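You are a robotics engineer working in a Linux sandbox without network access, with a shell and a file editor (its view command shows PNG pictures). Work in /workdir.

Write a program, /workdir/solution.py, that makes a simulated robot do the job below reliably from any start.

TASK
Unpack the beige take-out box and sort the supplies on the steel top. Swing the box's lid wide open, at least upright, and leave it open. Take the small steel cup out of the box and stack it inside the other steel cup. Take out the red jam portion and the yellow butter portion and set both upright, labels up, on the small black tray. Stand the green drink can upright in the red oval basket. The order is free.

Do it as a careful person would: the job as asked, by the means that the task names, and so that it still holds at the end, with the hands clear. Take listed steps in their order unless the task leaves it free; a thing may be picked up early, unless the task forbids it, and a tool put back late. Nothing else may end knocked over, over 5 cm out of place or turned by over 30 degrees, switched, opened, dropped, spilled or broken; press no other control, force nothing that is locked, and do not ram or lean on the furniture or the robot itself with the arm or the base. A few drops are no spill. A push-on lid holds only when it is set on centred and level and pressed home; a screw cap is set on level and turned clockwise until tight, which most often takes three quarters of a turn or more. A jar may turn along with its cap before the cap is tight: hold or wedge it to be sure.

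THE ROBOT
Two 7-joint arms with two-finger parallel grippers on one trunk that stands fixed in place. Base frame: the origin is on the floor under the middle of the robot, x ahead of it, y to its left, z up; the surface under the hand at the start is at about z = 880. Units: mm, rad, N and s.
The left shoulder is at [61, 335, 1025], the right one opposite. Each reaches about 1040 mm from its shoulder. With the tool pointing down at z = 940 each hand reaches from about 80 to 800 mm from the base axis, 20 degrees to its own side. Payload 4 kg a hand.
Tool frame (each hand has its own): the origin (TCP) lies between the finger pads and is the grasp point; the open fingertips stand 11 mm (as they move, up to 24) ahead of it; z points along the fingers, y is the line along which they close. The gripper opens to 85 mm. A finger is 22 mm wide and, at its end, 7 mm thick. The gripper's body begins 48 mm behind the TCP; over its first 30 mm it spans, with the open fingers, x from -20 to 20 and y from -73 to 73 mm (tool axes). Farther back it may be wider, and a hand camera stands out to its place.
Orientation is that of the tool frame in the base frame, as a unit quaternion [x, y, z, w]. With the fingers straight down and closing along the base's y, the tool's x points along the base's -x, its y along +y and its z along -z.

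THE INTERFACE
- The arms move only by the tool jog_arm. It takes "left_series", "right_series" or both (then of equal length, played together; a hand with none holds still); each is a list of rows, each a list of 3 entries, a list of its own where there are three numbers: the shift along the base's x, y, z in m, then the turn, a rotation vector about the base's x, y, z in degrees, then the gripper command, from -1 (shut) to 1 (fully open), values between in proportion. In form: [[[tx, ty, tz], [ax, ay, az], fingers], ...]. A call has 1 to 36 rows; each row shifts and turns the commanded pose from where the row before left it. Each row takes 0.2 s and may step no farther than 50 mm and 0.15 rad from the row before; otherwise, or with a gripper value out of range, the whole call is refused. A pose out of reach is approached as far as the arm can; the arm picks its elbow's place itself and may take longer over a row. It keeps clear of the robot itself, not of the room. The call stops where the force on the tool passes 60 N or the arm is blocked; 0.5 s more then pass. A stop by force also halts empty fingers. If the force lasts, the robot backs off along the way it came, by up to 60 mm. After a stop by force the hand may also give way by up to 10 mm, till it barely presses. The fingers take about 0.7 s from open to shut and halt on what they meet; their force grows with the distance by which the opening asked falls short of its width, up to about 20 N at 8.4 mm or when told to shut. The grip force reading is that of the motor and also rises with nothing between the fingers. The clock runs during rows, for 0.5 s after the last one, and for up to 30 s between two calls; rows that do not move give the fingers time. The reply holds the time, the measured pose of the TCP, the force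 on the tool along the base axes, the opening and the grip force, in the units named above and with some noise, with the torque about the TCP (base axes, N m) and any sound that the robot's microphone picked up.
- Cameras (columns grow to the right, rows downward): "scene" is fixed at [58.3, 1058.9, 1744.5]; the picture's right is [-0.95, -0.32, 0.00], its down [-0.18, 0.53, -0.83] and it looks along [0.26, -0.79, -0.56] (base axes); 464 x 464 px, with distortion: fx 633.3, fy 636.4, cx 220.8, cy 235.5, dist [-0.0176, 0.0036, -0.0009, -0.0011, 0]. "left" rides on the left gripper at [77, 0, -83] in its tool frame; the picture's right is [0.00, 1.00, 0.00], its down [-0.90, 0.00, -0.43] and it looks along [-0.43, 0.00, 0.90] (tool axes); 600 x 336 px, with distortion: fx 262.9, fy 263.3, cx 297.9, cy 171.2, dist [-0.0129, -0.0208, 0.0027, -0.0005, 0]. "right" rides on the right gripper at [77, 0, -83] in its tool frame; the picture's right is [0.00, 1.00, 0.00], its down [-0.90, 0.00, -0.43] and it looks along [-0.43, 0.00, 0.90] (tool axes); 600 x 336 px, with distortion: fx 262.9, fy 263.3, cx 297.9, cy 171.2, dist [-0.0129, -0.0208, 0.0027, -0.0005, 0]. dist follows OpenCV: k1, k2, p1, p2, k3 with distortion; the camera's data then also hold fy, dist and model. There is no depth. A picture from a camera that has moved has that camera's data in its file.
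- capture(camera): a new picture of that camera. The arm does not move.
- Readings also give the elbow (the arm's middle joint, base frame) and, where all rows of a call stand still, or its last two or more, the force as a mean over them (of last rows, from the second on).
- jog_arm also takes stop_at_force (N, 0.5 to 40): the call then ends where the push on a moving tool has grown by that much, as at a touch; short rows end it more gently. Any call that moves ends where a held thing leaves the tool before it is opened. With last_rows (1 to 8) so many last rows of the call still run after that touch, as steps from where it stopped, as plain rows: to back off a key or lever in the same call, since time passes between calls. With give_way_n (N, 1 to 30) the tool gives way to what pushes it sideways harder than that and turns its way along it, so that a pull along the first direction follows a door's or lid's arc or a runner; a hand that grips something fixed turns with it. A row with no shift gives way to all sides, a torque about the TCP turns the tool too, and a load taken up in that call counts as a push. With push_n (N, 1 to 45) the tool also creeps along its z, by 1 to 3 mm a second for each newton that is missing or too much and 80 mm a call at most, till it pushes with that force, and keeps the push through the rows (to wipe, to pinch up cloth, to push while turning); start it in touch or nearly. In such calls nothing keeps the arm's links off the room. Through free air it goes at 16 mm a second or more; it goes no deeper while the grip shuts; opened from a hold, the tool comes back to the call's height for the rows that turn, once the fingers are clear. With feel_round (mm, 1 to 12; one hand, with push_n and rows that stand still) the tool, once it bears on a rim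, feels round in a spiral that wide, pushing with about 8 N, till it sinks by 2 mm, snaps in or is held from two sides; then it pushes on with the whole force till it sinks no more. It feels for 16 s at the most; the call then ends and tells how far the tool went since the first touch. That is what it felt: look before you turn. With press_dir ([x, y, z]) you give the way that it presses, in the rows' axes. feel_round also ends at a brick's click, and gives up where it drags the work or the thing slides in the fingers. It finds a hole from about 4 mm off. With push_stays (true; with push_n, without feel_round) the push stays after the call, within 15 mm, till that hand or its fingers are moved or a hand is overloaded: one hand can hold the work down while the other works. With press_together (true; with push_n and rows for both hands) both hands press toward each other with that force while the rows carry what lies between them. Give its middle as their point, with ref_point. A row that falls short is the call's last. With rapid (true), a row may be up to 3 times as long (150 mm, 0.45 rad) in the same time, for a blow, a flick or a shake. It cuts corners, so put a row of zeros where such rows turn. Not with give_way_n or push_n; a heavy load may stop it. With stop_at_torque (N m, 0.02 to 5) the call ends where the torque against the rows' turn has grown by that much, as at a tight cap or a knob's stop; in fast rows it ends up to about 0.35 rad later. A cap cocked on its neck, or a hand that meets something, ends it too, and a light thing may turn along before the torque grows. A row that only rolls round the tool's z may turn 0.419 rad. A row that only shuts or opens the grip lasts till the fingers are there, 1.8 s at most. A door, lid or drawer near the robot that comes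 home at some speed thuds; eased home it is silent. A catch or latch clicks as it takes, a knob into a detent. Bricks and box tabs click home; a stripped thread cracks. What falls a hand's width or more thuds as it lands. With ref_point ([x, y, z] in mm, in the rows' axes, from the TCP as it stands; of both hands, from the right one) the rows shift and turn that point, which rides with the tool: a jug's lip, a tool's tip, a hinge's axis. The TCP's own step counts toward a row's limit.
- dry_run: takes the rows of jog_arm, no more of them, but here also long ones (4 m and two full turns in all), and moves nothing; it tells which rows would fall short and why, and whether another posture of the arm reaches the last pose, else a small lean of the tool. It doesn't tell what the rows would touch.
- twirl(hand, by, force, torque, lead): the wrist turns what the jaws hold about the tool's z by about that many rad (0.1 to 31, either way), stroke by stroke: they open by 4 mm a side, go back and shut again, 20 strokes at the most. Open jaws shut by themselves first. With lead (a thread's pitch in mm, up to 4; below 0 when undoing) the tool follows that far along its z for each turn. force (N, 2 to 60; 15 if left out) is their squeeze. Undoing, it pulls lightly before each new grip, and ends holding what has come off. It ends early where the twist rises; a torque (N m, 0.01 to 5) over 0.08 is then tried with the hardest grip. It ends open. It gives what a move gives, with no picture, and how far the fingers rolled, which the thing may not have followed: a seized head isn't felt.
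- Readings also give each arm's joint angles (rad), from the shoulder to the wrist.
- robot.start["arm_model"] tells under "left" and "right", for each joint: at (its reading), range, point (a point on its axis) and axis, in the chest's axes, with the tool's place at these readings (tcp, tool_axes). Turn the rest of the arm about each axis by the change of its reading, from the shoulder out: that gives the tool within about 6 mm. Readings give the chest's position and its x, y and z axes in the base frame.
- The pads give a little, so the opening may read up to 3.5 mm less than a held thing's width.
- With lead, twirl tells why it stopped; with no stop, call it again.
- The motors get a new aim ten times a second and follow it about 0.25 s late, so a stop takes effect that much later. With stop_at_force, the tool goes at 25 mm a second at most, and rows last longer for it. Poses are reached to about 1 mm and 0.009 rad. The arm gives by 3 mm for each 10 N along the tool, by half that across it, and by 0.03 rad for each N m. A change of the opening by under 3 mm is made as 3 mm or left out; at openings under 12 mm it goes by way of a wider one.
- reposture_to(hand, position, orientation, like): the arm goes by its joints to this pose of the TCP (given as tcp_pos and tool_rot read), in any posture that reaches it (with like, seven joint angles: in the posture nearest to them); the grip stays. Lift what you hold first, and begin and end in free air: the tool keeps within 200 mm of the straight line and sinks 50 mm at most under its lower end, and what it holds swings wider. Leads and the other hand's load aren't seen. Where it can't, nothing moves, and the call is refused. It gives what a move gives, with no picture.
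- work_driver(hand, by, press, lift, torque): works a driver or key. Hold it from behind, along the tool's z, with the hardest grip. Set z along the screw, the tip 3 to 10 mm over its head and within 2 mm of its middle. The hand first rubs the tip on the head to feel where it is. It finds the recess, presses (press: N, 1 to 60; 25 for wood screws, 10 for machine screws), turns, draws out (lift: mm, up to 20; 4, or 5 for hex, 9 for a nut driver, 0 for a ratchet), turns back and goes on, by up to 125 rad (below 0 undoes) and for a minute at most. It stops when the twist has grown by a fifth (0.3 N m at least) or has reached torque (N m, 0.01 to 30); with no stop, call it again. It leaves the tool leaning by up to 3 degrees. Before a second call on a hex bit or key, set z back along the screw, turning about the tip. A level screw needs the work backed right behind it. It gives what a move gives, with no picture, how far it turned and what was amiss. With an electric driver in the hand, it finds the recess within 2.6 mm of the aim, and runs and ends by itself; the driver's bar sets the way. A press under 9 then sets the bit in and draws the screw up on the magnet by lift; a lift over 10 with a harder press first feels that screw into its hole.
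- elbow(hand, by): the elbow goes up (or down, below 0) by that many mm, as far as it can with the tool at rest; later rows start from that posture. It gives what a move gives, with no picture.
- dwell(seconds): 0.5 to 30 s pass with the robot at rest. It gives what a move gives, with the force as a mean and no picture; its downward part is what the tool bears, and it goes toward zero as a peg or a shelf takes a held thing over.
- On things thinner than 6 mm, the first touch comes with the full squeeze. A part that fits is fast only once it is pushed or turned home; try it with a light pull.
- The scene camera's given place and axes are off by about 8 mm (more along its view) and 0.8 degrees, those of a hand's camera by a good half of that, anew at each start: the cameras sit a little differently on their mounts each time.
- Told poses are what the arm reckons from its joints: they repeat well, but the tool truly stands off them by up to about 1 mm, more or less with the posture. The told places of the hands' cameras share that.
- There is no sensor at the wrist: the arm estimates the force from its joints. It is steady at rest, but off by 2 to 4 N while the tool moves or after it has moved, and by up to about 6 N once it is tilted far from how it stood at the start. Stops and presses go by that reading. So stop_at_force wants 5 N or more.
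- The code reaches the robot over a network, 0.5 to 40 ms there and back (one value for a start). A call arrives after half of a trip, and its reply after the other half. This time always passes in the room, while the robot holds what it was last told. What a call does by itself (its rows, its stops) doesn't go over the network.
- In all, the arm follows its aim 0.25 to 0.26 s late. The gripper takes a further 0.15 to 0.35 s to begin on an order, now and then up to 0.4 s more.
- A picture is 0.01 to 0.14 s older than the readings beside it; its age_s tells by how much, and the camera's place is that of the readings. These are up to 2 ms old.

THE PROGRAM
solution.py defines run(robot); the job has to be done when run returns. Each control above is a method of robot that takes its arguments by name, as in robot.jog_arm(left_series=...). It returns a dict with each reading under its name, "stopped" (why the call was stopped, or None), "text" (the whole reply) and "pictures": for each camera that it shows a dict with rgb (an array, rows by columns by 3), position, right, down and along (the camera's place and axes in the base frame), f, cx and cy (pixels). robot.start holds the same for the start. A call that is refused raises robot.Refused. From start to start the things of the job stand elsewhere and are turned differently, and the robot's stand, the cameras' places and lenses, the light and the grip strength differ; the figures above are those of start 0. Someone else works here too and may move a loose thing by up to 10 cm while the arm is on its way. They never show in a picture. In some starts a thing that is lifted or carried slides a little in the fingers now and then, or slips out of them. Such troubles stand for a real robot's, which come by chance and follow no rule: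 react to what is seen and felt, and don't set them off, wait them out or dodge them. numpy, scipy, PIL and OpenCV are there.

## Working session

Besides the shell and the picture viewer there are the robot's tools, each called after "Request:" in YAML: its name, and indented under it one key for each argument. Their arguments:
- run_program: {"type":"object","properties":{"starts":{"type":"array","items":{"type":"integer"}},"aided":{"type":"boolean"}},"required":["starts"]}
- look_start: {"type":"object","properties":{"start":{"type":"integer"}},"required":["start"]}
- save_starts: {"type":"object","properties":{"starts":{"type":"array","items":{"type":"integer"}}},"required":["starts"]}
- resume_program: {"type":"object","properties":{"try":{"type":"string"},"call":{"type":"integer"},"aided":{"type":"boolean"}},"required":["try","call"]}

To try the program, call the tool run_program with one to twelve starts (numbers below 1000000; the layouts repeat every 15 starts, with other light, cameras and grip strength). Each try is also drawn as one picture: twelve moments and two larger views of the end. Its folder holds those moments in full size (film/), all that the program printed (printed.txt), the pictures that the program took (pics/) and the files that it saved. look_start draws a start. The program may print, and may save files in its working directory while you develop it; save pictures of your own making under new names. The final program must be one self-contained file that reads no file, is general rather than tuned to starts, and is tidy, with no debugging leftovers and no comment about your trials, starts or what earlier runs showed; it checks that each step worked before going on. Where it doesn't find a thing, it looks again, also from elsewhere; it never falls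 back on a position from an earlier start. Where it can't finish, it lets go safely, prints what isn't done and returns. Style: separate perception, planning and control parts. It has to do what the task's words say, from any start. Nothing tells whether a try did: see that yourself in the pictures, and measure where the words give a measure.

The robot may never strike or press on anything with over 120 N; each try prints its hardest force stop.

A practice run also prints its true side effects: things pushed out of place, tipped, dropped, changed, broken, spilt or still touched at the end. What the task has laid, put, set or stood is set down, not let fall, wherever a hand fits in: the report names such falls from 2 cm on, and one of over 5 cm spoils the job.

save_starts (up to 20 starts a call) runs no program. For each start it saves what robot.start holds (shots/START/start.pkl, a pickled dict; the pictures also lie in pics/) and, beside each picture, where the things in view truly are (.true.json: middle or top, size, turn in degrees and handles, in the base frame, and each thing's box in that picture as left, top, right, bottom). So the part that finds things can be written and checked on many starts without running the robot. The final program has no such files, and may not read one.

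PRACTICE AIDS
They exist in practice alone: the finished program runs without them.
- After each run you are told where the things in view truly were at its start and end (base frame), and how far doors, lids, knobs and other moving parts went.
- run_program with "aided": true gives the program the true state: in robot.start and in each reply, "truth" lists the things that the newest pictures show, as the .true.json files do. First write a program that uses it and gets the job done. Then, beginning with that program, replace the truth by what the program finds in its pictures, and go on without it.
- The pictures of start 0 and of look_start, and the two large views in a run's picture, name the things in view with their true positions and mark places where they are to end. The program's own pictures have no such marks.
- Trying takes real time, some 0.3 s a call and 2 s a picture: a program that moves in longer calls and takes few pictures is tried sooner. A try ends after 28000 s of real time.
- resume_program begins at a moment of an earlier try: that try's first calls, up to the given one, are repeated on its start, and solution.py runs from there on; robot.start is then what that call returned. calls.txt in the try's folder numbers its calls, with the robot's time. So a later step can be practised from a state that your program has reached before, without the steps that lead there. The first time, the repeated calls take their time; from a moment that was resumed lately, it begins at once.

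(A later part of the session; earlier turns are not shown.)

```bash
cd /workdir; cat > tab.py <<'E'
import json,pickle,glob
import numpy as np
for s in range(20):
    things={}
    for c in ['scene','left','right']:
        t=json.load(open(f'shots/{s}/pics/000_{c}.true.json'))
        for th in t['things']:
            key=(th['name'],tuple(th.get('centre',th.get('top'))))
            things[key]=th
    d=pickle.load(open(f'shots/{s}/start.pkl','rb'))
    print('START',s,d['left_tcp_pos'],d['right_tcp_pos'],d['chest position'],d['pictures']['scene']['position'])
    for k in sorted(things):
        th=things[k]
        print('   ',th['name'],k[1],th.get('size'),th.get('yaw'),th.get('tilt'),th.get('foot_top_z'),th.get('now',''),th.get('pivot',''),th.get('handles',''),th.get('axis',''))
E
python3 tab.py
python3 - <<'E'
from PIL import Image
for name,rng in (('a',range(0,8)),('b',range(8,16))):
    W=Image.new('RGB',(464*4,464*2))
    for i,s in enumerate(rng):
        W.paste(Image.open(f'/workdir/shots/{s}/pics/000_scene.png'),(464*(i%4),464*(i//4)))
    W.save(f'/tmp/scene_{name}.png')
E
```

```text
START 0 [337.3, 166.4, 1178.9] [354.1, -127.7, 1179.3] [-0.1, -0.0, 1024.9] [  58.3 1058.9 1744.5]
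    bill tray (293.0, 78.0, 887.0) [170.0, 110.0, 14.0] 91.0 0 [880.0, 894.0]    
    butter portion (492.0, 116.0, 898.0) [38.0, 38.0, 28.0] 90.0 0 [884.0, 911.0]    
    drink can (711.0, -186.0, 941.0) [66.0, 66.0, 122.0] 147.0 0 [880.0, 1002.0]    
    jam portion (492.0, -16.0, 898.0) [38.0, 38.0, 28.0] 90.0 0 [884.0, 911.0]    
    lemon half (330.0, 493.0, 904.0) [58.0, 58.0, 36.0] 90.0 0 [886.0, 922.0]    
    lemon half (390.0, 493.0, 904.0) [58.0, 58.0, 36.0] 90.0 0 [886.0, 922.0]    
    retarder thermostat (203.0, -150.0, 845.0) None None None None 90.0 [220.0, -150.0, 845.0] [[203.0, -150.0, 845.0]] [1.0, 0.0, 0.0]
    sauce cup (439.0, 313.0, 898.0) [62.0, 62.0, 37.0] -84.0 0 [880.0, 917.0]    
    sauce cup (492.0, 50.0, 902.0) [62.0, 62.0, 37.0] 90.0 0 [884.0, 921.0]    
    sauce cup prep (439.0, 313.0, 884.0) [31.0, 31.0] -84.0 None None    
    serving basket (357.0, -157.0, 902.0) [226.0, 156.0, 44.0] 176.0 0 [880.0, 924.0]    
    take-out box (492.0, 50.0, 900.0) [200.0, 150.0, 40.0] -90.0 0 [880.0, 920.0]    
    take-out box lid (506.0, 50.0, 969.0) None None None None 24.7 [567.0, 50.0, 920.0] [[424.0, 50.0, 988.0]] [0.0, 1.0, 0.0]
START 1 [346.9, 146.0, 1179.1] [359.6, -111.2, 1178.4] [-0.0, 0.1, 1024.8] [  34.1  667.  1422.3]
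    bill tray (336.0, 78.0, 887.0) [170.0, 110.0, 14.0] -6.0 0 [880.0, 894.0]    
    butter portion (562.0, 116.0, 898.0) [38.0, 38.0, 28.0] 90.0 0 [884.0, 911.0]    
    drink can (694.0, -194.0, 941.0) [66.0, 66.0, 122.0] 11.0 0 [880.0, 1002.0]    
    jam portion (562.0, -16.0, 898.0) [38.0, 38.0, 28.0] 90.0 0 [884.0, 911.0]    
    lemon half (380.0, 493.0, 904.0) [58.0, 58.0, 36.0] 90.0 0 [886.0, 922.0]    
    retarder thermostat (253.0, -150.0, 845.0) None None None None 90.0 [270.0, -150.0, 845.0] [[253.0, -150.0, 845.0]] [1.0, 0.0, 0.0]
    sauce cup (462.0, 225.0, 898.0) [62.0, 62.0, 37.0] -148.0 0 [880.0, 917.0]    
    sauce cup (562.0, 50.0, 902.0) [62.0, 62.0, 37.0] 90.0 0 [884.0, 921.0]    
    sauce cup prep (462.0, 225.0, 884.0) [31.0, 31.0] -148.0 None None    
    serving basket (352.0, -152.0, 902.0) [226.0, 156.0, 44.0] -98.0 0 [880.0, 924.0]    
    take-out box (562.0, 50.0, 900.0) [200.0, 150.0, 40.0] -90.0 0 [880.0, 920.0]    
    take-out box lid (576.0, 50.0, 969.0) None None None None 24.7 [637.0, 50.0, 920.0] [[494.0, 50.0, 988.0]] [0.0, 1.0, 0.0]
START 2 [357.9, 115.6, 1211.6] [400.9, -225.5, 1179.4] [0.1, 0.0, 1024.9] [  -85.7 -1449.8  1658.5]
    bill tray (334.0, 34.0, 887.0) [170.0, 110.0, 14.0] 100.0 0 [880.0, 894.0]    
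    butter portion (666.0, 66.0, 898.0) [38.0, 38.0, 28.0] 90.0 0 [884.0, 911.0]    
    drink can (704.0, -176.0, 941.0) [66.0, 66.0, 122.0] 147.0 0 [880.0, 1002.0]    
    jam portion (666.0, -66.0, 898.0) [38.0, 38.0, 28.0] 90.0 0 [884.0, 911.0]    
    retarder thermostat (203.0, -200.0, 845.0) None None None None 90.0 [220.0, -200.0, 845.0] [[203.0, -200.0, 845.0]] [1.0, 0.0, 0.0]
    sauce cup (666.0, 0.0, 902.0) [62.0, 62.0, 37.0] 90.0 0 [884.0, 921.0]    
    sauce cup prep (695.0, 251.0, 884.0) [31.0, 31.0] 37.0 None None    
    serving basket (443.0, -216.0, 902.0) [226.0, 156.0, 44.0] -167.0 0 [880.0, 924.0]    
    take-out box lid (680.0, 0.0, 969.0) None None None None 24.7 [741.0, 0.0, 920.0] [[598.0, 0.0, 988.0]] [0.0, 1.0, 0.0]
START 3 [365.0, 90.8, 1179.0] [396.8, -232.9, 1178.6] [-0.1, -0.1, 1024.9] [ 224.6 -820.9 1356. ]
    bill tray (436.0, 113.0, 887.0) [170.0, 110.0, 14.0] -153.0 0 [880.0, 894.0]    
    butter portion (725.0, 16.0, 898.0) [38.0, 38.0, 28.0] 90.0 0 [884.0, 911.0]    
    drink can (769.0, -231.0, 941.0) [66.0, 66.0, 122.0] -84.0 0 [880.0, 1002.0]    
    jam portion (725.0, -116.0, 898.0) [38.0, 38.0, 28.0] 90.0 0 [884.0, 911.0]    
    lemon half (380.0, 393.0, 904.0) [58.0, 58.0, 36.0] 90.0 0 [886.0, 922.0]    
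    lemon half (440.0, 393.0, 904.0) [58.0, 58.0, 36.0] 90.0 0 [886.0, 922.0]    
    retarder thermostat (253.0, -250.0, 845.0) None None None None 90.0 [270.0, -250.0, 845.0] [[253.0, -250.0, 845.0]] [1.0, 0.0, 0.0]
    sauce cup (725.0, -50.0, 902.0) [62.0, 62.0, 37.0] 90.0 0 [884.0, 921.0]    
    sauce cup prep (712.0, 150.0, 884.0) [31.0, 31.0] -42.0 None None    
    serving basket (480.0, -228.0, 902.0) [226.0, 156.0, 44.0] -146.0 0 [880.0, 924.0]    
    side plate (410.0, 410.0, 892.0) [190.0, 181.0, 23.0] 90.0 0 [880.0, 903.0]    
    take-out box lid (739.0, -50.0, 969.0) None None None None 24.7 [800.0, -50.0, 920.0] [[657.0, -50.0, 988.0]] [0.0, 1.0, 0.0]
START 4 [344.2, 151.5, 1179.2] [357.4, -115.8, 1179.3] [-0.2, 0.1, 1024.8] [  36.   623.3 1553.9]
    bill tray (537.0, 203.0, 887.0) [170.0, 110.0, 14.0] 29.0 0 [880.0, 894.0]    
    butter portion (641.0, 66.0, 898.0) [38.0, 38.0, 28.0] 90.0 0 [884.0, 911.0]    
    drink can (695.0, -200.0, 941.0) [66.0, 66.0, 122.0] 144.0 0 [880.0, 1002.0]    
    jam portion (641.0, -66.0, 898.0) [38.0, 38.0, 28.0] 90.0 0 [884.0, 911.0]    
    lemon half (330.0, 443.0, 904.0) [58.0, 58.0, 36.0] 90.0 0 [886.0, 922.0]    
    lemon half (360.0, 495.0, 904.0) [58.0, 58.0, 36.0] 90.0 0 [886.0, 922.0]    
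    lemon half (390.0, 443.0, 904.0) [58.0, 58.0, 36.0] 90.0 0 [886.0, 922.0]    
    retarder thermostat (203.0, -200.0, 845.0) None None None None 90.0 [220.0, -200.0, 845.0] [[203.0, -200.0, 845.0]] [1.0, 0.0, 0.0]
    sauce cup (311.0, 178.0, 898.0) [62.0, 62.0, 37.0] 3.0 0 [880.0, 917.0]    
    sauce cup (641.0, 0.0, 902.0) [62.0, 62.0, 37.0] 90.0 0 [884.0, 921.0]    
    sauce cup prep (311.0, 178.0, 884.0) [31.0, 31.0] 3.0 None None    
    serving basket (370.0, -160.0, 902.0) [226.0, 156.0, 44.0] -30.0 0 [880.0, 924.0]    
    side plate (360.0, 460.0, 892.0) [190.0, 181.0, 23.0] 90.0 0 [880.0, 903.0]    
    take-out box (641.0, 0.0, 900.0) [200.0, 150.0, 40.0] -90.0 0 [880.0, 920.0]    
    take-out box lid (655.0, 0.0, 969.0) None None None None 24.7 [716.0, 0.0, 920.0] [[573.0, 0.0, 988.0]] [0.0, 1.0, 0.0]
START 5 [350.1, 137.2, 1209.6] [335.8, -169.3, 1179.2] [-0.1, -0.1, 1024.7] [ 134.8 -570.7 1643. ]
    bill tray (397.0, 18.0, 887.0) [170.0, 110.0, 14.0] 41.0 0 [880.0, 894.0]    
    butter portion (708.0, 16.0, 898.0) [38.0, 38.0, 28.0] 90.0 0 [884.0, 911.0]    
    drink can (696.0, -216.0, 941.0) [66.0, 66.0, 122.0] 128.0 0 [880.0, 1002.0]    
    jam portion (708.0, -116.0, 898.0) [38.0, 38.0, 28.0] 90.0 0 [884.0, 911.0]    
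    lemon half (380.0, 393.0, 904.0) [58.0, 58.0, 36.0] 90.0 0 [886.0, 922.0]    
    lemon half (410.0, 445.0, 904.0) [58.0, 58.0, 36.0] 90.0 0 [886.0, 922.0]    
    lemon half (440.0, 393.0, 904.0) [58.0, 58.0, 36.0] 90.0 0 [886.0, 922.0]    
    retarder thermostat (253.0, -250.0, 845.0) None None None None 90.0 [270.0, -250.0, 845.0] [[253.0, -250.0, 845.0]] [1.0, 0.0, 0.0]
    sauce cup (708.0, -50.0, 902.0) [62.0, 62.0, 37.0] 90.0 0 [884.0, 921.0]    
    sauce cup prep (679.0, 191.0, 884.0) [31.0, 31.0] -137.0 None None    
    serving basket (495.0, -179.0, 902.0) [226.0, 156.0, 44.0] 3.0 0 [880.0, 924.0]    
    side plate (410.0, 410.0, 892.0) [190.0, 181.0, 23.0] 90.0 0 [880.0, 903.0]    
    take-out box lid (722.0, -50.0, 969.0) None None None None 24.7 [783.0, -50.0, 920.0] [[640.0, -50.0, 988.0]] [0.0, 1.0, 0.0]
START 6 [351.1, 135.7, 1178.8] [341.1, -158.6, 1179.0] [-0.0, 0.1, 1024.8] [ 348.9  657.2 1490.9]
    bill tray (541.0, 84.0, 887.0) [170.0, 110.0, 14.0] 47.0 0 [880.0, 894.0]    
    butter portion (752.0, 66.0, 898.0) [38.0, 38.0, 28.0] 90.0 0 [884.0, 911.0]    
    drink can (745.0, -250.0, 941.0) [66.0, 66.0, 122.0] -110.0 0 [880.0, 1002.0]    
    jam portion (752.0, -66.0, 898.0) [38.0, 38.0, 28.0] 90.0 0 [884.0, 911.0]    
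    lemon half (430.0, 443.0, 904.0) [58.0, 58.0, 36.0] 90.0 0 [886.0, 922.0]    
    lemon half (490.0, 443.0, 904.0) [58.0, 58.0, 36.0] 90.0 0 [886.0, 922.0]    
    retarder thermostat (303.0, -200.0, 845.0) None None None None 90.0 [320.0, -200.0, 845.0] [[303.0, -200.0, 845.0]] [1.0, 0.0, 0.0]
    sauce cup (655.0, 247.0, 898.0) [62.0, 62.0, 37.0] 168.0 0 [880.0, 917.0]    
    sauce cup (752.0, 0.0, 902.0) [62.0, 62.0, 37.0] 90.0 0 [884.0, 921.0]    
    sauce cup prep (655.0, 247.0, 884.0) [31.0, 31.0] 168.0 None None    
    serving basket (534.0, -196.0, 902.0) [226.0, 156.0, 44.0] 170.0 0 [880.0, 924.0]    
    side plate (460.0, 460.0, 892.0) [190.0, 181.0, 23.0] 90.0 0 [880.0, 903.0]    
    take-out box lid (766.0, 0.0, 969.0) None None None None 24.7 [827.0, 0.0, 920.0] [[684.0, 0.0, 988.0]] [0.0, 1.0, 0.0]
START 7 [360.9, 106.9, 1178.8] [349.8, -137.8, 1179.2] [0.0, -0.1, 1024.5] [  80.9 1027.3 1507.4]
    bill tray (417.0, 55.0, 887.0) [170.0, 110.0, 14.0] -99.0 0 [880.0, 894.0]    
    butter portion (694.0, 66.0, 898.0) [38.0, 38.0, 28.0] 90.0 0 [884.0, 911.0]    
    drink can (665.0, -189.0, 941.0) [66.0, 66.0, 122.0] -2.0 0 [880.0, 1002.0]    
    jam portion (694.0, -66.0, 898.0) [38.0, 38.0, 28.0] 90.0 0 [884.0, 911.0]    
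    lemon half (380.0, 443.0, 904.0) [58.0, 58.0, 36.0] 90.0 0 [886.0, 922.0]    
    lemon half (440.0, 443.0, 904.0) [58.0, 58.0, 36.0] 90.0 0 [886.0, 922.0]    
    retarder thermostat (253.0, -200.0, 845.0) None None None None 90.0 [270.0, -200.0, 845.0] [[253.0, -200.0, 845.0]] [1.0, 0.0, 0.0]
    sauce cup (482.0, 238.0, 898.0) [62.0, 62.0, 37.0] 68.0 0 [880.0, 917.0]    
    sauce cup (694.0, 0.0, 902.0) [62.0, 62.0, 37.0] 90.0 0 [884.0, 921.0]    
    sauce cup prep (482.0, 238.0, 884.0) [31.0, 31.0] 68.0 None None    
    serving basket (504.0, -190.0, 902.0) [226.0, 156.0, 44.0] -180.0 0 [880.0, 924.0]    
    take-out box lid (708.0, 0.0, 969.0) None None None None 24.7 [769.0, 0.0, 920.0] [[626.0, 0.0, 988.0]] [0.0, 1.0, 0.0]
START 8 [358.4, 115.7, 1178.5] [336.8, -166.7, 1179.0] [0.0, 0.0, 1025.0] [  41.1 1289.2 2010.2]
    bill tray (284.0, 15.0, 887.0) [170.0, 110.0, 14.0] -173.0 0 [880.0, 894.0]    
    butter portion (610.0, 66.0, 898.0) [38.0, 38.0, 28.0] 90.0 0 [884.0, 911.0]    
    drink can (653.0, -189.0, 941.0) [66.0, 66.0, 122.0] -41.0 0 [880.0, 1002.0]    
    jam portion (610.0, -66.0, 898.0) [38.0, 38.0, 28.0] 90.0 0 [884.0, 911.0]    
    lemon half (330.0, 443.0, 904.0) [58.0, 58.0, 36.0] 90.0 0 [886.0, 922.0]    
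    lemon half (390.0, 443.0, 904.0) [58.0, 58.0, 36.0] 90.0 0 [886.0, 922.0]    
    retarder thermostat (203.0, -200.0, 845.0) None None None None 90.0 [220.0, -200.0, 845.0] [[203.0, -200.0, 845.0]] [1.0, 0.0, 0.0]
    sauce cup (315.0, 252.0, 898.0) [62.0, 62.0, 37.0] 82.0 0 [880.0, 917.0]    
    sauce cup (610.0, 0.0, 902.0) [62.0, 62.0, 37.0] 90.0 0 [884.0, 921.0]    
    sauce cup prep (315.0, 252.0, 884.0) [31.0, 31.0] 82.0 None None    
    serving basket (420.0, -190.0, 902.0) [226.0, 156.0, 44.0] 180.0 0 [880.0, 924.0]    
    take-out box (610.0, 0.0, 900.0) [200.0, 150.0, 40.0] -90.0 0 [880.0, 920.0]    
    take-out box lid (624.0, 0.0, 969.0) None None None None 24.7 [685.0, 0.0, 920.0] [[542.0, 0.0, 988.0]] [0.0, 1.0, 0.0]
START 9 [349.6, 139.2, 1179.5] [336.9, -168.6, 1222.8] [0.0, 0.0, 1024.7] [ -43.6  932.1 1543.3]
    bill tray (294.0, -37.0, 887.0) [170.0, 110.0, 14.0] 4.0 0 [880.0, 894.0]    
    butter portion (500.0, 66.0, 898.0) [38.0, 38.0, 28.0] 90.0 0 [884.0, 911.0]    
    drink can (692.0, -105.0, 941.0) [66.0, 66.0, 122.0] 56.0 0 [880.0, 1002.0]    
    jam portion (500.0, -66.0, 898.0) [38.0, 38.0, 28.0] 90.0 0 [884.0, 911.0]    
    lemon half (330.0, 443.0, 904.0) [58.0, 58.0, 36.0] 90.0 0 [886.0, 922.0]    
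    lemon half (390.0, 443.0, 904.0) [58.0, 58.0, 36.0] 90.0 0 [886.0, 922.0]    
    retarder thermostat (203.0, -200.0, 845.0) None None None None 90.0 [220.0, -200.0, 845.0] [[203.0, -200.0, 845.0]] [1.0, 0.0, 0.0]
    sauce cup (463.0, 172.0, 898.0) [62.0, 62.0, 37.0] -29.0 0 [880.0, 917.0]    
    sauce cup (500.0, 0.0, 902.0) [62.0, 62.0, 37.0] 90.0 0 [884.0, 921.0]    
    sauce cup prep (463.0, 172.0, 884.0) [31.0, 31.0] -29.0 None None    
    serving basket (363.0, -213.0, 902.0) [226.0, 156.0, 44.0] 3.0 0 [880.0, 924.0]    
    side plate (360.0, 460.0, 892.0) [190.0, 181.0, 23.0] 90.0 0 [880.0, 903.0]    
    take-out box (500.0, 0.0, 900.0) [200.0, 150.0, 40.0] -90.0 0 [880.0, 920.0]    
    take-out box lid (514.0, 0.0, 969.0) None None None None 24.7 [575.0, 0.0, 920.0] [[432.0, 0.0, 988.0]] [0.0, 1.0, 0.0]
START 10 [345.9, 147.6, 1218.3] [358.4, -112.6, 1178.9] [0.0, 0.1, 1024.8] [ 915.6 -442.7 1571.9]
    bill tray (334.0, 123.0, 887.0) [170.0, 110.0, 14.0] 105.0 0 [880.0, 894.0]    
    butter portion (538.0, 66.0, 898.0) [38.0, 38.0, 28.0] 90.0 0 [884.0, 911.0]    
    drink can (686.0, -126.0, 941.0) [66.0, 66.0, 122.0] -39.0 0 [880.0, 1002.0]    
    jam portion (538.0, -66.0, 898.0) [38.0, 38.0, 28.0] 90.0 0 [884.0, 911.0]    
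    lemon half (330.0, 443.0, 904.0) [58.0, 58.0, 36.0] 90.0 0 [886.0, 922.0]    
    lemon half (390.0, 443.0, 904.0) [58.0, 58.0, 36.0] 90.0 0 [886.0, 922.0]    
    retarder thermostat (203.0, -200.0, 845.0) None None None None 90.0 [220.0, -200.0, 845.0] [[203.0, -200.0, 845.0]] [1.0, 0.0, 0.0]
    sauce cup (518.0, 232.0, 898.0) [62.0, 62.0, 37.0] -134.0 0 [880.0, 917.0]    
    sauce cup (538.0, 0.0, 902.0) [62.0, 62.0, 37.0] 90.0 0 [884.0, 921.0]    
    sauce cup prep (518.0, 232.0, 884.0) [31.0, 31.0] -134.0 None None    
    serving basket (348.0, -190.0, 902.0) [226.0, 156.0, 44.0] 180.0 0 [880.0, 924.0]    
    take-out box (538.0, 0.0, 900.0) [200.0, 150.0, 40.0] -90.0 0 [880.0, 920.0]    
    take-out box lid (552.0, 0.0, 969.0) None None None None 24.7 [613.0, 0.0, 920.0] [[470.0, 0.0, 988.0]] [0.0, 1.0, 0.0]
START 11 [357.4, 118.4, 1179.1] [329.0, -182.2, 1235.2] [-0.1, -0.0, 1025.0] [ 340.3 -714.1 1523.7]
    bill tray (440.0, 25.0, 887.0) [170.0, 110.0, 14.0] -50.0 0 [880.0, 894.0]    
    butter portion (730.0, 78.0, 898.0) [38.0, 38.0, 28.0] 90.0 0 [884.0, 911.0]    
    drink can (769.0, -180.0, 941.0) [66.0, 66.0, 122.0] -115.0 0 [880.0, 1002.0]    
    jam portion (730.0, -54.0, 898.0) [38.0, 38.0, 28.0] 90.0 0 [884.0, 911.0]    
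    retarder thermostat (353.0, -150.0, 845.0) None None None None 90.0 [370.0, -150.0, 845.0] [[353.0, -150.0, 845.0]] [1.0, 0.0, 0.0]
    sauce cup (598.0, 213.0, 898.0) [62.0, 62.0, 37.0] 155.0 0 [880.0, 917.0]    
    sauce cup (730.0, 12.0, 902.0) [62.0, 62.0, 37.0] 90.0 0 [884.0, 921.0]    
    sauce cup prep (598.0, 213.0, 884.0) [31.0, 31.0] 155.0 None None    
    serving basket (540.0, -178.0, 902.0) [226.0, 156.0, 44.0] 180.0 0 [880.0, 924.0]    
    take-out box lid (744.0, 12.0, 969.0) None None None None 24.7 [805.0, 12.0, 920.0] [[662.0, 12.0, 988.0]] [0.0, 1.0, 0.0]
START 12 [345.2, 148.6, 1178.8] [352.7, -130.6, 1202.3] [-0.0, 0.2, 1025.0] [ 242.1 -744.3 1436.8]
    bill tray (446.0, -14.0, 887.0) [170.0, 110.0, 14.0] -167.0 0 [880.0, 894.0]    
    butter portion (708.0, 66.0, 898.0) [38.0, 38.0, 28.0] 90.0 0 [884.0, 911.0]    
    drink can (753.0, -187.0, 941.0) [66.0, 66.0, 122.0] -12.0 0 [880.0, 1002.0]    
    jam portion (708.0, -66.0, 898.0) [38.0, 38.0, 28.0] 90.0 0 [884.0, 911.0]    
    lemon half (380.0, 443.0, 904.0) [58.0, 58.0, 36.0] 90.0 0 [886.0, 922.0]    
    lemon half (410.0, 495.0, 904.0) [58.0, 58.0, 36.0] 90.0 0 [886.0, 922.0]    
    lemon half (440.0, 443.0, 904.0) [58.0, 58.0, 36.0] 90.0 0 [886.0, 922.0]    
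    retarder thermostat (253.0, -200.0, 845.0) None None None None 90.0 [270.0, -200.0, 845.0] [[253.0, -200.0, 845.0]] [1.0, 0.0, 0.0]
    sauce cup (577.0, 175.0, 898.0) [62.0, 62.0, 37.0] 168.0 0 [880.0, 917.0]    
    sauce cup (708.0, 0.0, 902.0) [62.0, 62.0, 37.0] 90.0 0 [884.0, 921.0]    
    sauce cup prep (577.0, 175.0, 884.0) [31.0, 31.0] 168.0 None None    
    serving basket (518.0, -190.0, 902.0) [226.0, 156.0, 44.0] -180.0 0 [880.0, 924.0]    
    side plate (410.0, 460.0, 892.0) [190.0, 181.0, 23.0] 90.0 0 [880.0, 903.0]    
    take-out box lid (722.0, 0.0, 969.0) None None None None 24.7 [783.0, 0.0, 920.0] [[640.0, 0.0, 988.0]] [0.0, 1.0, 0.0]
START 13 [335.2, 170.4, 1178.8] [346.1, -147.1, 1179.1] [-0.0, -0.0, 1024.6] [  84.5  769.9 1440. ]
    bill tray (352.0, 96.0, 887.0) [170.0, 110.0, 14.0] -38.0 0 [880.0, 894.0]    
    butter portion (580.0, 137.0, 898.0) [38.0, 38.0, 28.0] 90.0 0 [884.0, 911.0]    
    drink can (678.0, -260.0, 941.0) [66.0, 66.0, 122.0] -82.0 0 [880.0, 1002.0]    
    jam portion (580.0, 5.0, 898.0) [38.0, 38.0, 28.0] 90.0 0 [884.0, 911.0]    
    lemon half (330.0, 443.0, 904.0) [58.0, 58.0, 36.0] 90.0 0 [886.0, 922.0]    
    lemon half (360.0, 495.0, 904.0) [58.0, 58.0, 36.0] 90.0 0 [886.0, 922.0]    
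    lemon half (390.0, 443.0, 904.0) [58.0, 58.0, 36.0] 90.0 0 [886.0, 922.0]    
    retarder thermostat (203.0, -200.0, 845.0) None None None None 90.0 [220.0, -200.0, 845.0] [[203.0, -200.0, 845.0]] [1.0, 0.0, 0.0]
    sauce cup (277.0, 256.0, 898.0) [62.0, 62.0, 37.0] -133.0 0 [880.0, 917.0]    
    sauce cup (580.0, 71.0, 902.0) [62.0, 62.0, 37.0] 90.0 0 [884.0, 921.0]    
    sauce cup prep (277.0, 256.0, 884.0) [31.0, 31.0] -133.0 None None    
    serving basket (372.0, -190.0, 902.0) [226.0, 156.0, 44.0] 16.0 0 [880.0, 924.0]    
    side plate (360.0, 460.0, 892.0) [190.0, 181.0, 23.0] 90.0 0 [880.0, 903.0]    
    take-out box (580.0, 71.0, 900.0) [200.0, 150.0, 40.0] -90.0 0 [880.0, 920.0]    
    take-out box lid (594.0, 71.0, 969.0) None None None None 24.7 [655.0, 71.0, 920.0] [[512.0, 71.0, 988.0]] [0.0, 1.0, 0.0]
START 14 [399.1, 228.5, 1179.1] [362.0, -102.0, 1215.2] [0.2, 0.0, 1024.8] [ 235.4 -765.6 1334.5]
    bill tray (390.0, 130.0, 887.0) [170.0, 110.0, 14.0] 173.0 0 [880.0, 894.0]    
    butter portion (630.0, 150.0, 898.0) [38.0, 38.0, 28.0] 90.0 0 [884.0, 911.0]    
    drink can (608.0, -209.0, 941.0) [66.0, 66.0, 122.0] 176.0 0 [880.0, 1002.0]    
    jam portion (630.0, 18.0, 898.0) [38.0, 38.0, 28.0] 90.0 0 [884.0, 911.0]    
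    lemon half (380.0, 493.0, 904.0) [58.0, 58.0, 36.0] 90.0 0 [886.0, 922.0]    
    lemon half (410.0, 545.0, 904.0) [58.0, 58.0, 36.0] 90.0 0 [886.0, 922.0]    
    lemon half (440.0, 493.0, 904.0) [58.0, 58.0, 36.0] 90.0 0 [886.0, 922.0]    
    retarder thermostat (253.0, -150.0, 845.0) None None None None 90.0 [270.0, -150.0, 845.0] [[253.0, -150.0, 845.0]] [1.0, 0.0, 0.0]
    sauce cup (544.0, 255.0, 898.0) [62.0, 62.0, 37.0] -119.0 0 [880.0, 917.0]    
    sauce cup (630.0, 84.0, 902.0) [62.0, 62.0, 37.0] 90.0 0 [884.0, 921.0]    
    sauce cup prep (544.0, 255.0, 884.0) [31.0, 31.0] -119.0 None None    
    serving basket (377.0, -142.0, 902.0) [226.0, 156.0, 44.0] 82.0 0 [880.0, 924.0]    
    side plate (410.0, 510.0, 892.0) [190.0, 181.0, 23.0] 90.0 0 [880.0, 903.0]    
    take-out box (630.0, 84.0, 900.0) [200.0, 150.0, 40.0] -90.0 0 [880.0, 920.0]    
    take-out box lid (644.0, 84.0, 969.0) None None None None 24.7 [705.0, 84.0, 920.0] [[562.0, 84.0, 988.0]] [0.0, 1.0, 0.0]
START 15 [342.8, 153.8, 1179.2] [359.5, -109.2, 1178.4] [0.0, 0.2, 1024.7] [ -145.6 -1407.3  1666.9]
    bill tray (293.0, 78.0, 887.0) [170.0, 110.0, 14.0] 91.0 0 [880.0, 894.0]    
    butter portion (492.0, 116.0, 898.0) [38.0, 38.0, 28.0] 90.0 0 [884.0, 911.0]    
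    drink can (711.0, -186.0, 941.0) [66.0, 66.0, 122.0] 147.0 0 [880.0, 1002.0]    
    jam portion (492.0, -16.0, 898.0) [38.0, 38.0, 28.0] 90.0 0 [884.0, 911.0]    
    lemon half (330.0, 493.0, 904.0) [58.0, 58.0, 36.0] 90.0 0 [886.0, 922.0]    
    lemon half (390.0, 493.0, 904.0) [58.0, 58.0, 36.0] 90.0 0 [886.0, 922.0]    
    retarder thermostat (203.0, -150.0, 845.0) None None None None 90.0 [220.0, -150.0, 845.0] [[203.0, -150.0, 845.0]] [1.0, 0.0, 0.0]
    sauce cup (439.0, 313.0, 898.0) [62.0, 62.0, 37.0] -84.0 0 [880.0, 917.0]    
    sauce cup (492.0, 50.0, 902.0) [62.0, 62.0, 37.0] 90.0 0 [884.0, 921.0]    
    sauce cup prep (439.0, 313.0, 884.0) [31.0, 31.0] -84.0 None None    
    serving basket (357.0, -157.0, 902.0) [226.0, 156.0, 44.0] 176.0 0 [880.0, 924.0]    
    take-out box (492.0, 50.0, 900.0) [200.0, 150.0, 40.0] -90.0 0 [880.0, 920.0]    
    take-out box lid (506.0, 50.0, 969.0) None None None None 24.7 [567.0, 50.0, 920.0] [[424.0, 50.0, 988.0]] [0.0, 1.0, 0.0]
START 16 [346.8, 146.1, 1179.1] [364.2, -96.8, 1179.3] [-0.2, -0.1, 1024.7] [ 932.4 -653.6 1959. ]
    bill tray (336.0, 78.0, 887.0) [170.0, 110.0, 14.0] -6.0 0 [880.0, 894.0]    
    butter portion (562.0, 116.0, 898.0) [38.0, 38.0, 28.0] 90.0 0 [884.0, 911.0]    
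    drink can (694.0, -194.0, 941.0) [66.0, 66.0, 122.0] 11.0 0 [880.0, 1002.0]    
    jam portion (562.0, -16.0, 898.0) [38.0, 38.0, 28.0] 90.0 0 [884.0, 911.0]    
    lemon half (380.0, 493.0, 904.0) [58.0, 58.0, 36.0] 90.0 0 [886.0, 922.0]    
    retarder thermostat (253.0, -150.0, 845.0) None None None None 90.0 [270.0, -150.0, 845.0] [[253.0, -150.0, 845.0]] [1.0, 0.0, 0.0]
    sauce cup (462.0, 225.0, 898.0) [62.0, 62.0, 37.0] -148.0 0 [880.0, 917.0]    
    sauce cup (562.0, 50.0, 902.0) [62.0, 62.0, 37.0] 90.0 0 [884.0, 921.0]    
    sauce cup prep (462.0, 225.0, 884.0) [31.0, 31.0] -148.0 None None    
    serving basket (352.0, -152.0, 902.0) [226.0, 156.0, 44.0] -98.0 0 [880.0, 924.0]    
    take-out box (562.0, 50.0, 900.0) [200.0, 150.0, 40.0] -90.0 0 [880.0, 920.0]    
    take-out box lid (576.0, 50.0, 969.0) None None None None 24.7 [637.0, 50.0, 920.0] [[494.0, 50.0, 988.0]] [0.0, 1.0, 0.0]
START 17 [349.7, 136.4, 1178.5] [357.4, -117.8, 1212.0] [0.0, 0.1, 1024.8] [ 265.3 -721.  1589.9]
    bill tray (334.0, 34.0, 887.0) [170.0, 110.0, 14.0] 100.0 0 [880.0, 894.0]    
    butter portion (666.0, 66.0, 898.0) [38.0, 38.0, 28.0] 90.0 0 [884.0, 911.0]    
    drink can (704.0, -176.0, 941.0) [66.0, 66.0, 122.0] 147.0 0 [880.0, 1002.0]    
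    jam portion (666.0, -66.0, 898.0) [38.0, 38.0, 28.0] 90.0 0 [884.0, 911.0]    
    lemon half (330.0, 443.0, 904.0) [58.0, 58.0, 36.0] 90.0 0 [886.0, 922.0]    
    lemon half (390.0, 443.0, 904.0) [58.0, 58.0, 36.0] 90.0 0 [886.0, 922.0]    
    retarder thermostat (203.0, -200.0, 845.0) None None None None 90.0 [220.0, -200.0, 845.0] [[203.0, -200.0, 845.0]] [1.0, 0.0, 0.0]
    sauce cup (666.0, 0.0, 902.0) [62.0, 62.0, 37.0] 90.0 0 [884.0, 921.0]    
    sauce cup prep (695.0, 251.0, 884.0) [31.0, 31.0] 37.0 None None    
    serving basket (443.0, -216.0, 902.0) [226.0, 156.0, 44.0] -167.0 0 [880.0, 924.0]    
    side plate (360.0, 460.0, 892.0) [190.0, 181.0, 23.0] 90.0 0 [880.0, 903.0]    
    take-out box (666.0, 0.0, 900.0) [200.0, 150.0, 40.0] -90.0 0 [880.0, 920.0]    
    take-out box lid (680.0, 0.0, 969.0) None None None None 24.7 [741.0, 0.0, 920.0] [[598.0, 0.0, 988.0]] [0.0, 1.0, 0.0]
START 18 [358.8, 112.3, 1212.7] [333.9, -172.5, 1215.1] [0.1, 0.1, 1024.7] [ 136.8 -571.  1660.8]
    bill tray (436.0, 113.0, 887.0) [170.0, 110.0, 14.0] -153.0 0 [880.0, 894.0]    
    butter portion (725.0, 16.0, 898.0) [38.0, 38.0, 28.0] 90.0 0 [884.0, 911.0]    
    drink can (769.0, -231.0, 941.0) [66.0, 66.0, 122.0] -84.0 0 [880.0, 1002.0]    
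    jam portion (725.0, -116.0, 898.0) [38.0, 38.0, 28.0] 90.0 0 [884.0, 911.0]    
    lemon half (380.0, 393.0, 904.0) [58.0, 58.0, 36.0] 90.0 0 [886.0, 922.0]    
    lemon half (440.0, 393.0, 904.0) [58.0, 58.0, 36.0] 90.0 0 [886.0, 922.0]    
    retarder thermostat (253.0, -250.0, 845.0) None None None None 90.0 [270.0, -250.0, 845.0] [[253.0, -250.0, 845.0]] [1.0, 0.0, 0.0]
    sauce cup (725.0, -50.0, 902.0) [62.0, 62.0, 37.0] 90.0 0 [884.0, 921.0]    
    sauce cup prep (712.0, 150.0, 884.0) [31.0, 31.0] -42.0 None None    
    serving basket (480.0, -228.0, 902.0) [226.0, 156.0, 44.0] -146.0 0 [880.0, 924.0]    
    side plate (410.0, 410.0, 892.0) [190.0, 181.0, 23.0] 90.0 0 [880.0, 903.0]    
    take-out box lid (739.0, -50.0, 969.0) None None None None 24.7 [800.0, -50.0, 920.0] [[657.0, -50.0, 988.0]] [0.0, 1.0, 0.0]
START 19 [336.5, 168.2, 1178.8] [348.2, -143.9, 1214.5] [-0.1, 0.1, 1024.7] [ 107.9  655.8 1563.5]
    bill tray (537.0, 203.0, 887.0) [170.0, 110.0, 14.0] 29.0 0 [880.0, 894.0]    
    butter portion (641.0, 66.0, 898.0) [38.0, 38.0, 28.0] 90.0 0 [884.0, 911.0]    
    drink can (695.0, -200.0, 941.0) [66.0, 66.0, 122.0] 144.0 0 [880.0, 1002.0]    
    jam portion (641.0, -66.0, 898.0) [38.0, 38.0, 28.0] 90.0 0 [884.0, 911.0]    
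    lemon half (330.0, 443.0, 904.0) [58.0, 58.0, 36.0] 90.0 0 [886.0, 922.0]    
    lemon half (360.0, 495.0, 904.0) [58.0, 58.0, 36.0] 90.0 0 [886.0, 922.0]    
    lemon half (390.0, 443.0, 904.0) [58.0, 58.0, 36.0] 90.0 0 [886.0, 922.0]    
    retarder thermostat (203.0, -200.0, 845.0) None None None None 90.0 [220.0, -200.0, 845.0] [[203.0, -200.0, 845.0]] [1.0, 0.0, 0.0]
    sauce cup (311.0, 178.0, 898.0) [62.0, 62.0, 37.0] 3.0 0 [880.0, 917.0]    
    sauce cup (641.0, 0.0, 902.0) [62.0, 62.0, 37.0] 90.0 0 [884.0, 921.0]    
    sauce cup prep (311.0, 178.0, 884.0) [31.0, 31.0] 3.0 None None    
    serving basket (370.0, -160.0, 902.0) [226.0, 156.0, 44.0] -30.0 0 [880.0, 924.0]    
    side plate (360.0, 460.0, 892.0) [190.0, 181.0, 23.0] 90.0 0 [880.0, 903.0]    
    take-out box lid (655.0, 0.0, 969.0) None None None None 24.7 [716.0, 0.0, 920.0] [[573.0, 0.0, 988.0]] [0.0, 1.0, 0.0]
```

View /tmp/scene_a.png

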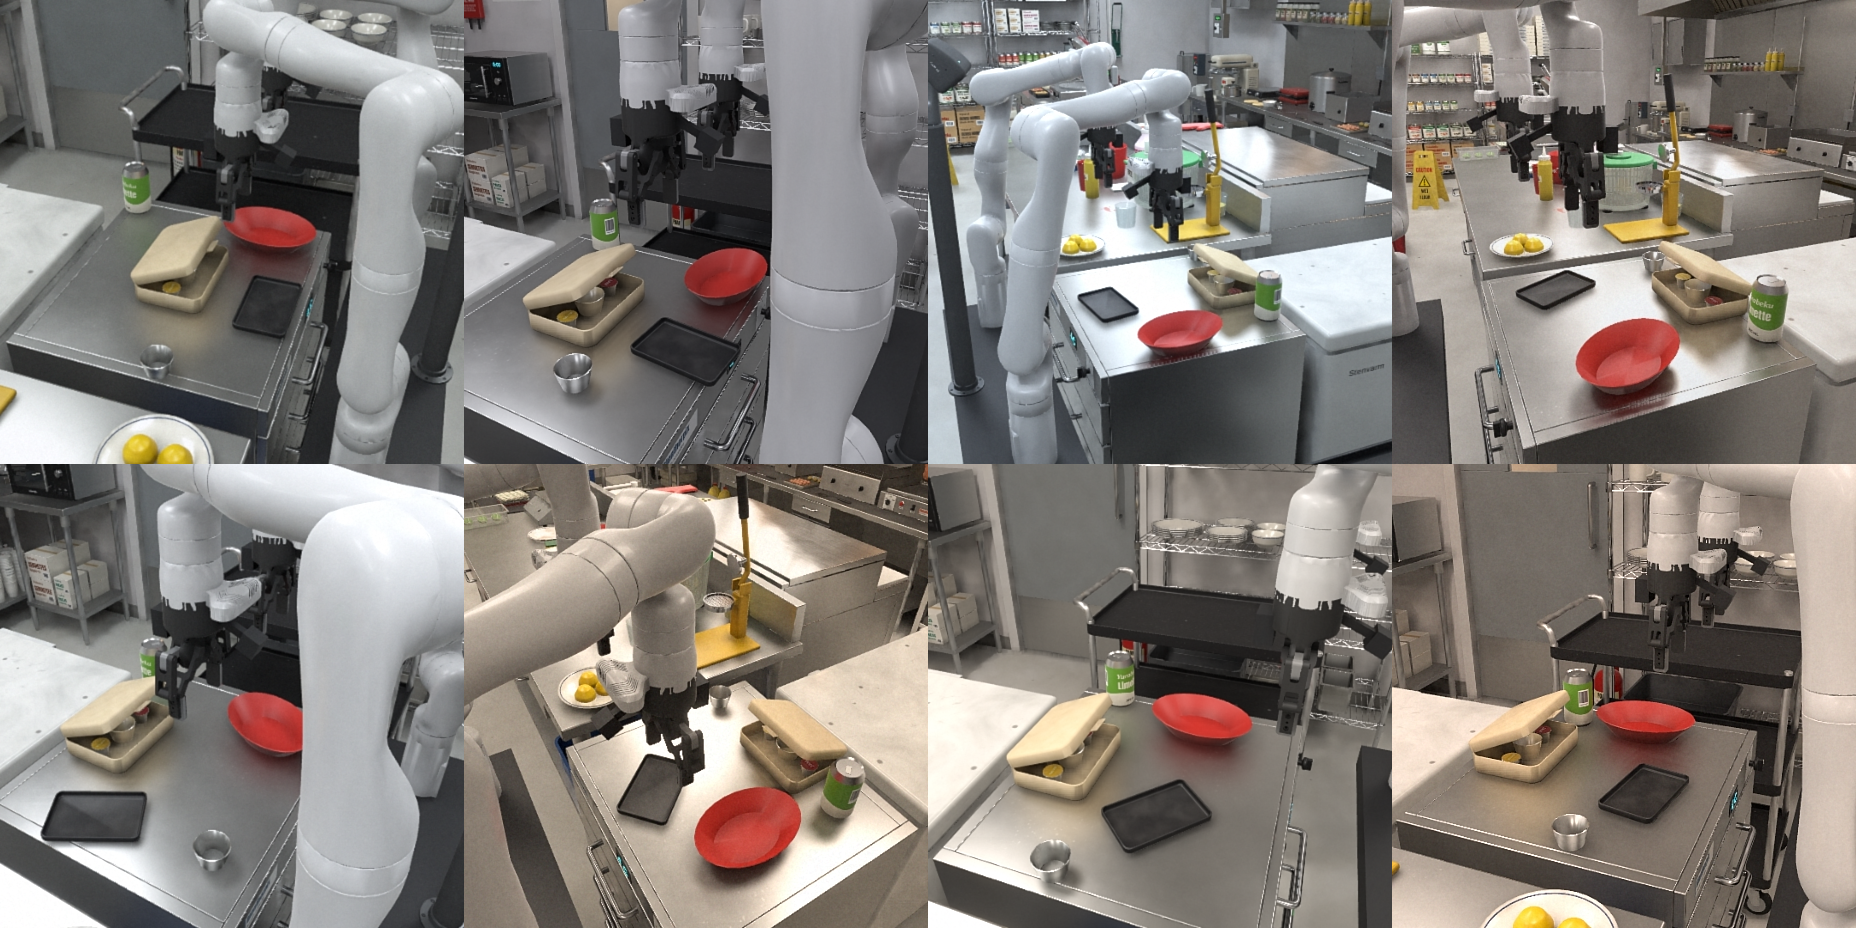

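View /tmp/scene_b.png

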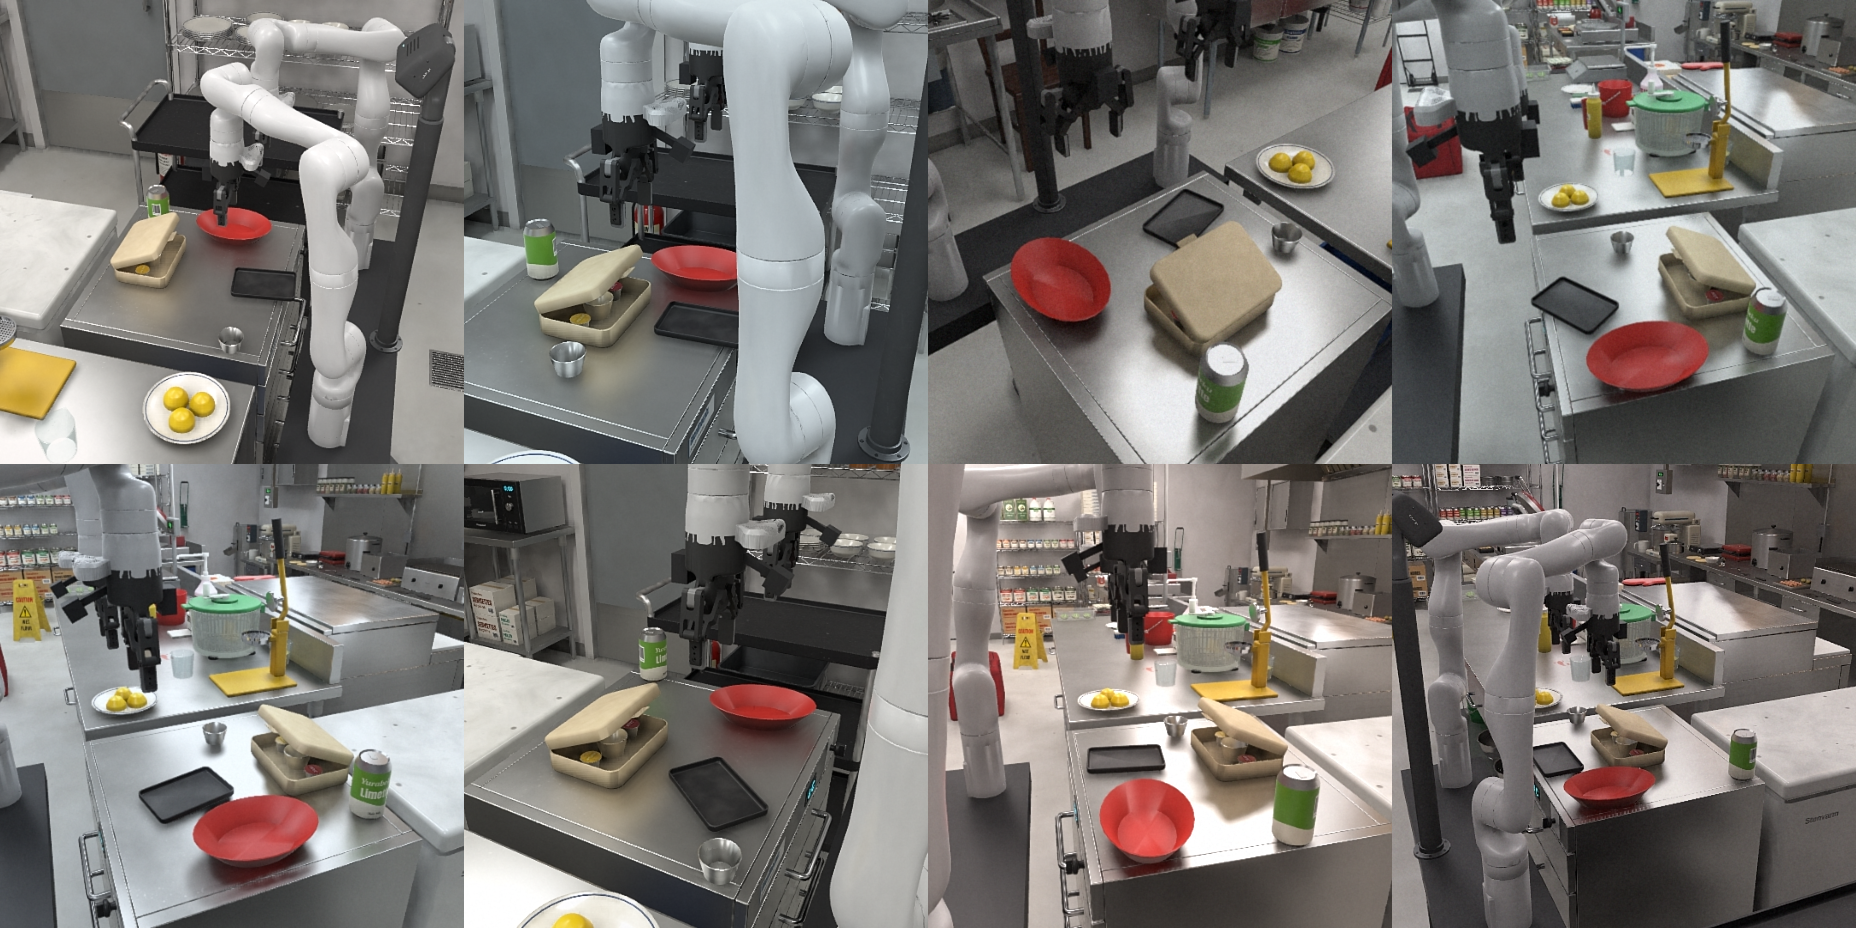

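```bash
cd /workdir; python3 - <<'E'
from PIL import Image
for name,rng in (('a',range(0,6)),('b',range(6,12))):
    W=Image.new('RGB',(600*3,336*4))
    for i,s in enumerate(rng):
        W.paste(Image.open(f'/workdir/shots/{s}/pics/000_left.png'),(600*(i%3),336*(2*(i//3))))
        W.paste(Image.open(f'/workdir/shots/{s}/pics/000_right.png'),(600*(i%3),336*(2*(i//3)+1)))
    W.save(f'/tmp/hand_{name}.png')
im=Image.open('/workdir/shots/10/pics/000_scene.png').crop((180,170,400,440)).resize((880,1080),Image.LANCZOS)
im2=Image.open('/workdir/shots/9/pics/000_scene.png').crop((40,200,260,470)).resize((880,1080),Image.LANCZOS)
W=Image.new('RGB',(1760,1080));W.paste(im,(0,0));W.paste(im2,(880,0));W.save('/tmp/z.png')
import pickle
for s in range(20):
    d=pickle.load(open(f'shots/{s}/start.pkl','rb'))
    print(s,[(c,p['rgb'].shape,p['f'],p['cx'],p['cy']) for c,p in d['pictures'].items()])
E
```

```text
0 [('scene', (464, 464, 3), 633.3, 220.8, 235.5), ('right', (336, 600, 3), 262.9, 297.9, 171.2), ('left', (336, 600, 3), 262.9, 297.9, 171.2)]
1 [('scene', (464, 464, 3), 473.5, 220.8, 235.5), ('right', (336, 600, 3), 262.9, 297.9, 171.2), ('left', (336, 600, 3), 262.9, 297.9, 171.2)]
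2 [('scene', (464, 464, 3), 633.3, 220.8, 235.5), ('right', (336, 600, 3), 262.9, 297.9, 171.2), ('left', (336, 600, 3), 262.9, 297.9, 171.2)]
3 [('scene', (464, 464, 3), 444.2, 220.8, 235.5), ('right', (336, 600, 3), 262.9, 297.9, 171.2), ('left', (336, 600, 3), 262.9, 297.9, 171.2)]
4 [('scene', (464, 464, 3), 496.6, 220.8, 235.5), ('right', (336, 600, 3), 262.9, 297.9, 171.2), ('left', (336, 600, 3), 262.9, 297.9, 171.2)]
5 [('scene', (464, 464, 3), 445.4, 220.8, 235.5), ('right', (336, 600, 3), 262.9, 297.9, 171.2), ('left', (336, 600, 3), 262.9, 297.9, 171.2)]
6 [('scene', (464, 464, 3), 485.3, 220.8, 235.5), ('right', (336, 600, 3), 262.9, 297.9, 171.2), ('left', (336, 600, 3), 262.9, 297.9, 171.2)]
7 [('scene', (464, 464, 3), 633.3, 220.8, 235.5), ('right', (336, 600, 3), 262.9, 297.9, 171.2), ('left', (336, 600, 3), 262.9, 297.9, 171.2)]
8 [('scene', (464, 464, 3), 633.3, 220.8, 235.5), ('right', (336, 600, 3), 262.9, 297.9, 171.2), ('left', (336, 600, 3), 262.9, 297.9, 171.2)]
9 [('scene', (464, 464, 3), 633.3, 220.8, 235.5), ('right', (336, 600, 3), 262.9, 297.9, 171.2), ('left', (336, 600, 3), 262.9, 297.9, 171.2)]
10 [('scene', (464, 464, 3), 493.4, 220.8, 235.5), ('right', (336, 600, 3), 262.9, 297.9, 171.2), ('left', (336, 600, 3), 262.9, 297.9, 171.2)]
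11 [('scene', (464, 464, 3), 441.6, 220.8, 235.5), ('right', (336, 600, 3), 262.9, 297.9, 171.2), ('left', (336, 600, 3), 262.9, 297.9, 171.2)]
12 [('scene', (464, 464, 3), 452.2, 220.8, 235.5), ('right', (336, 600, 3), 262.9, 297.9, 171.2), ('left', (336, 600, 3), 262.9, 297.9, 171.2)]
13 [('scene', (464, 464, 3), 522.1, 220.8, 235.5), ('right', (336, 600, 3), 262.9, 297.9, 171.2), ('left', (336, 600, 3), 262.9, 297.9, 171.2)]
14 [('scene', (464, 464, 3), 448.9, 220.8, 235.5), ('right', (336, 600, 3), 262.9, 297.9, 171.2), ('left', (336, 600, 3), 262.9, 297.9, 171.2)]
15 [('scene', (464, 464, 3), 633.3, 220.8, 235.5), ('right', (336, 600, 3), 262.9, 297.9, 171.2), ('left', (336, 600, 3), 262.9, 297.9, 171.2)]
16 [('scene', (464, 464, 3), 633.3, 220.8, 235.5), ('right', (336, 600, 3), 262.9, 297.9, 171.2), ('left', (336, 600, 3), 262.9, 297.9, 171.2)]
17 [('scene', (464, 464, 3), 440.2, 220.8, 235.5), ('right', (336, 600, 3), 262.9, 297.9, 171.2), ('left', (336, 600, 3), 262.9, 297.9, 171.2)]
18 [('scene', (464, 464, 3), 437.2, 220.8, 235.5), ('right', (336, 600, 3), 262.9, 297.9, 171.2), ('left', (336, 600, 3), 262.9, 297.9, 171.2)]
19 [('scene', (464, 464, 3), 525.2, 220.8, 235.5), ('right', (336, 600, 3), 262.9, 297.9, 171.2), ('left', (336, 600, 3), 262.9, 297.9, 171.2)]
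```

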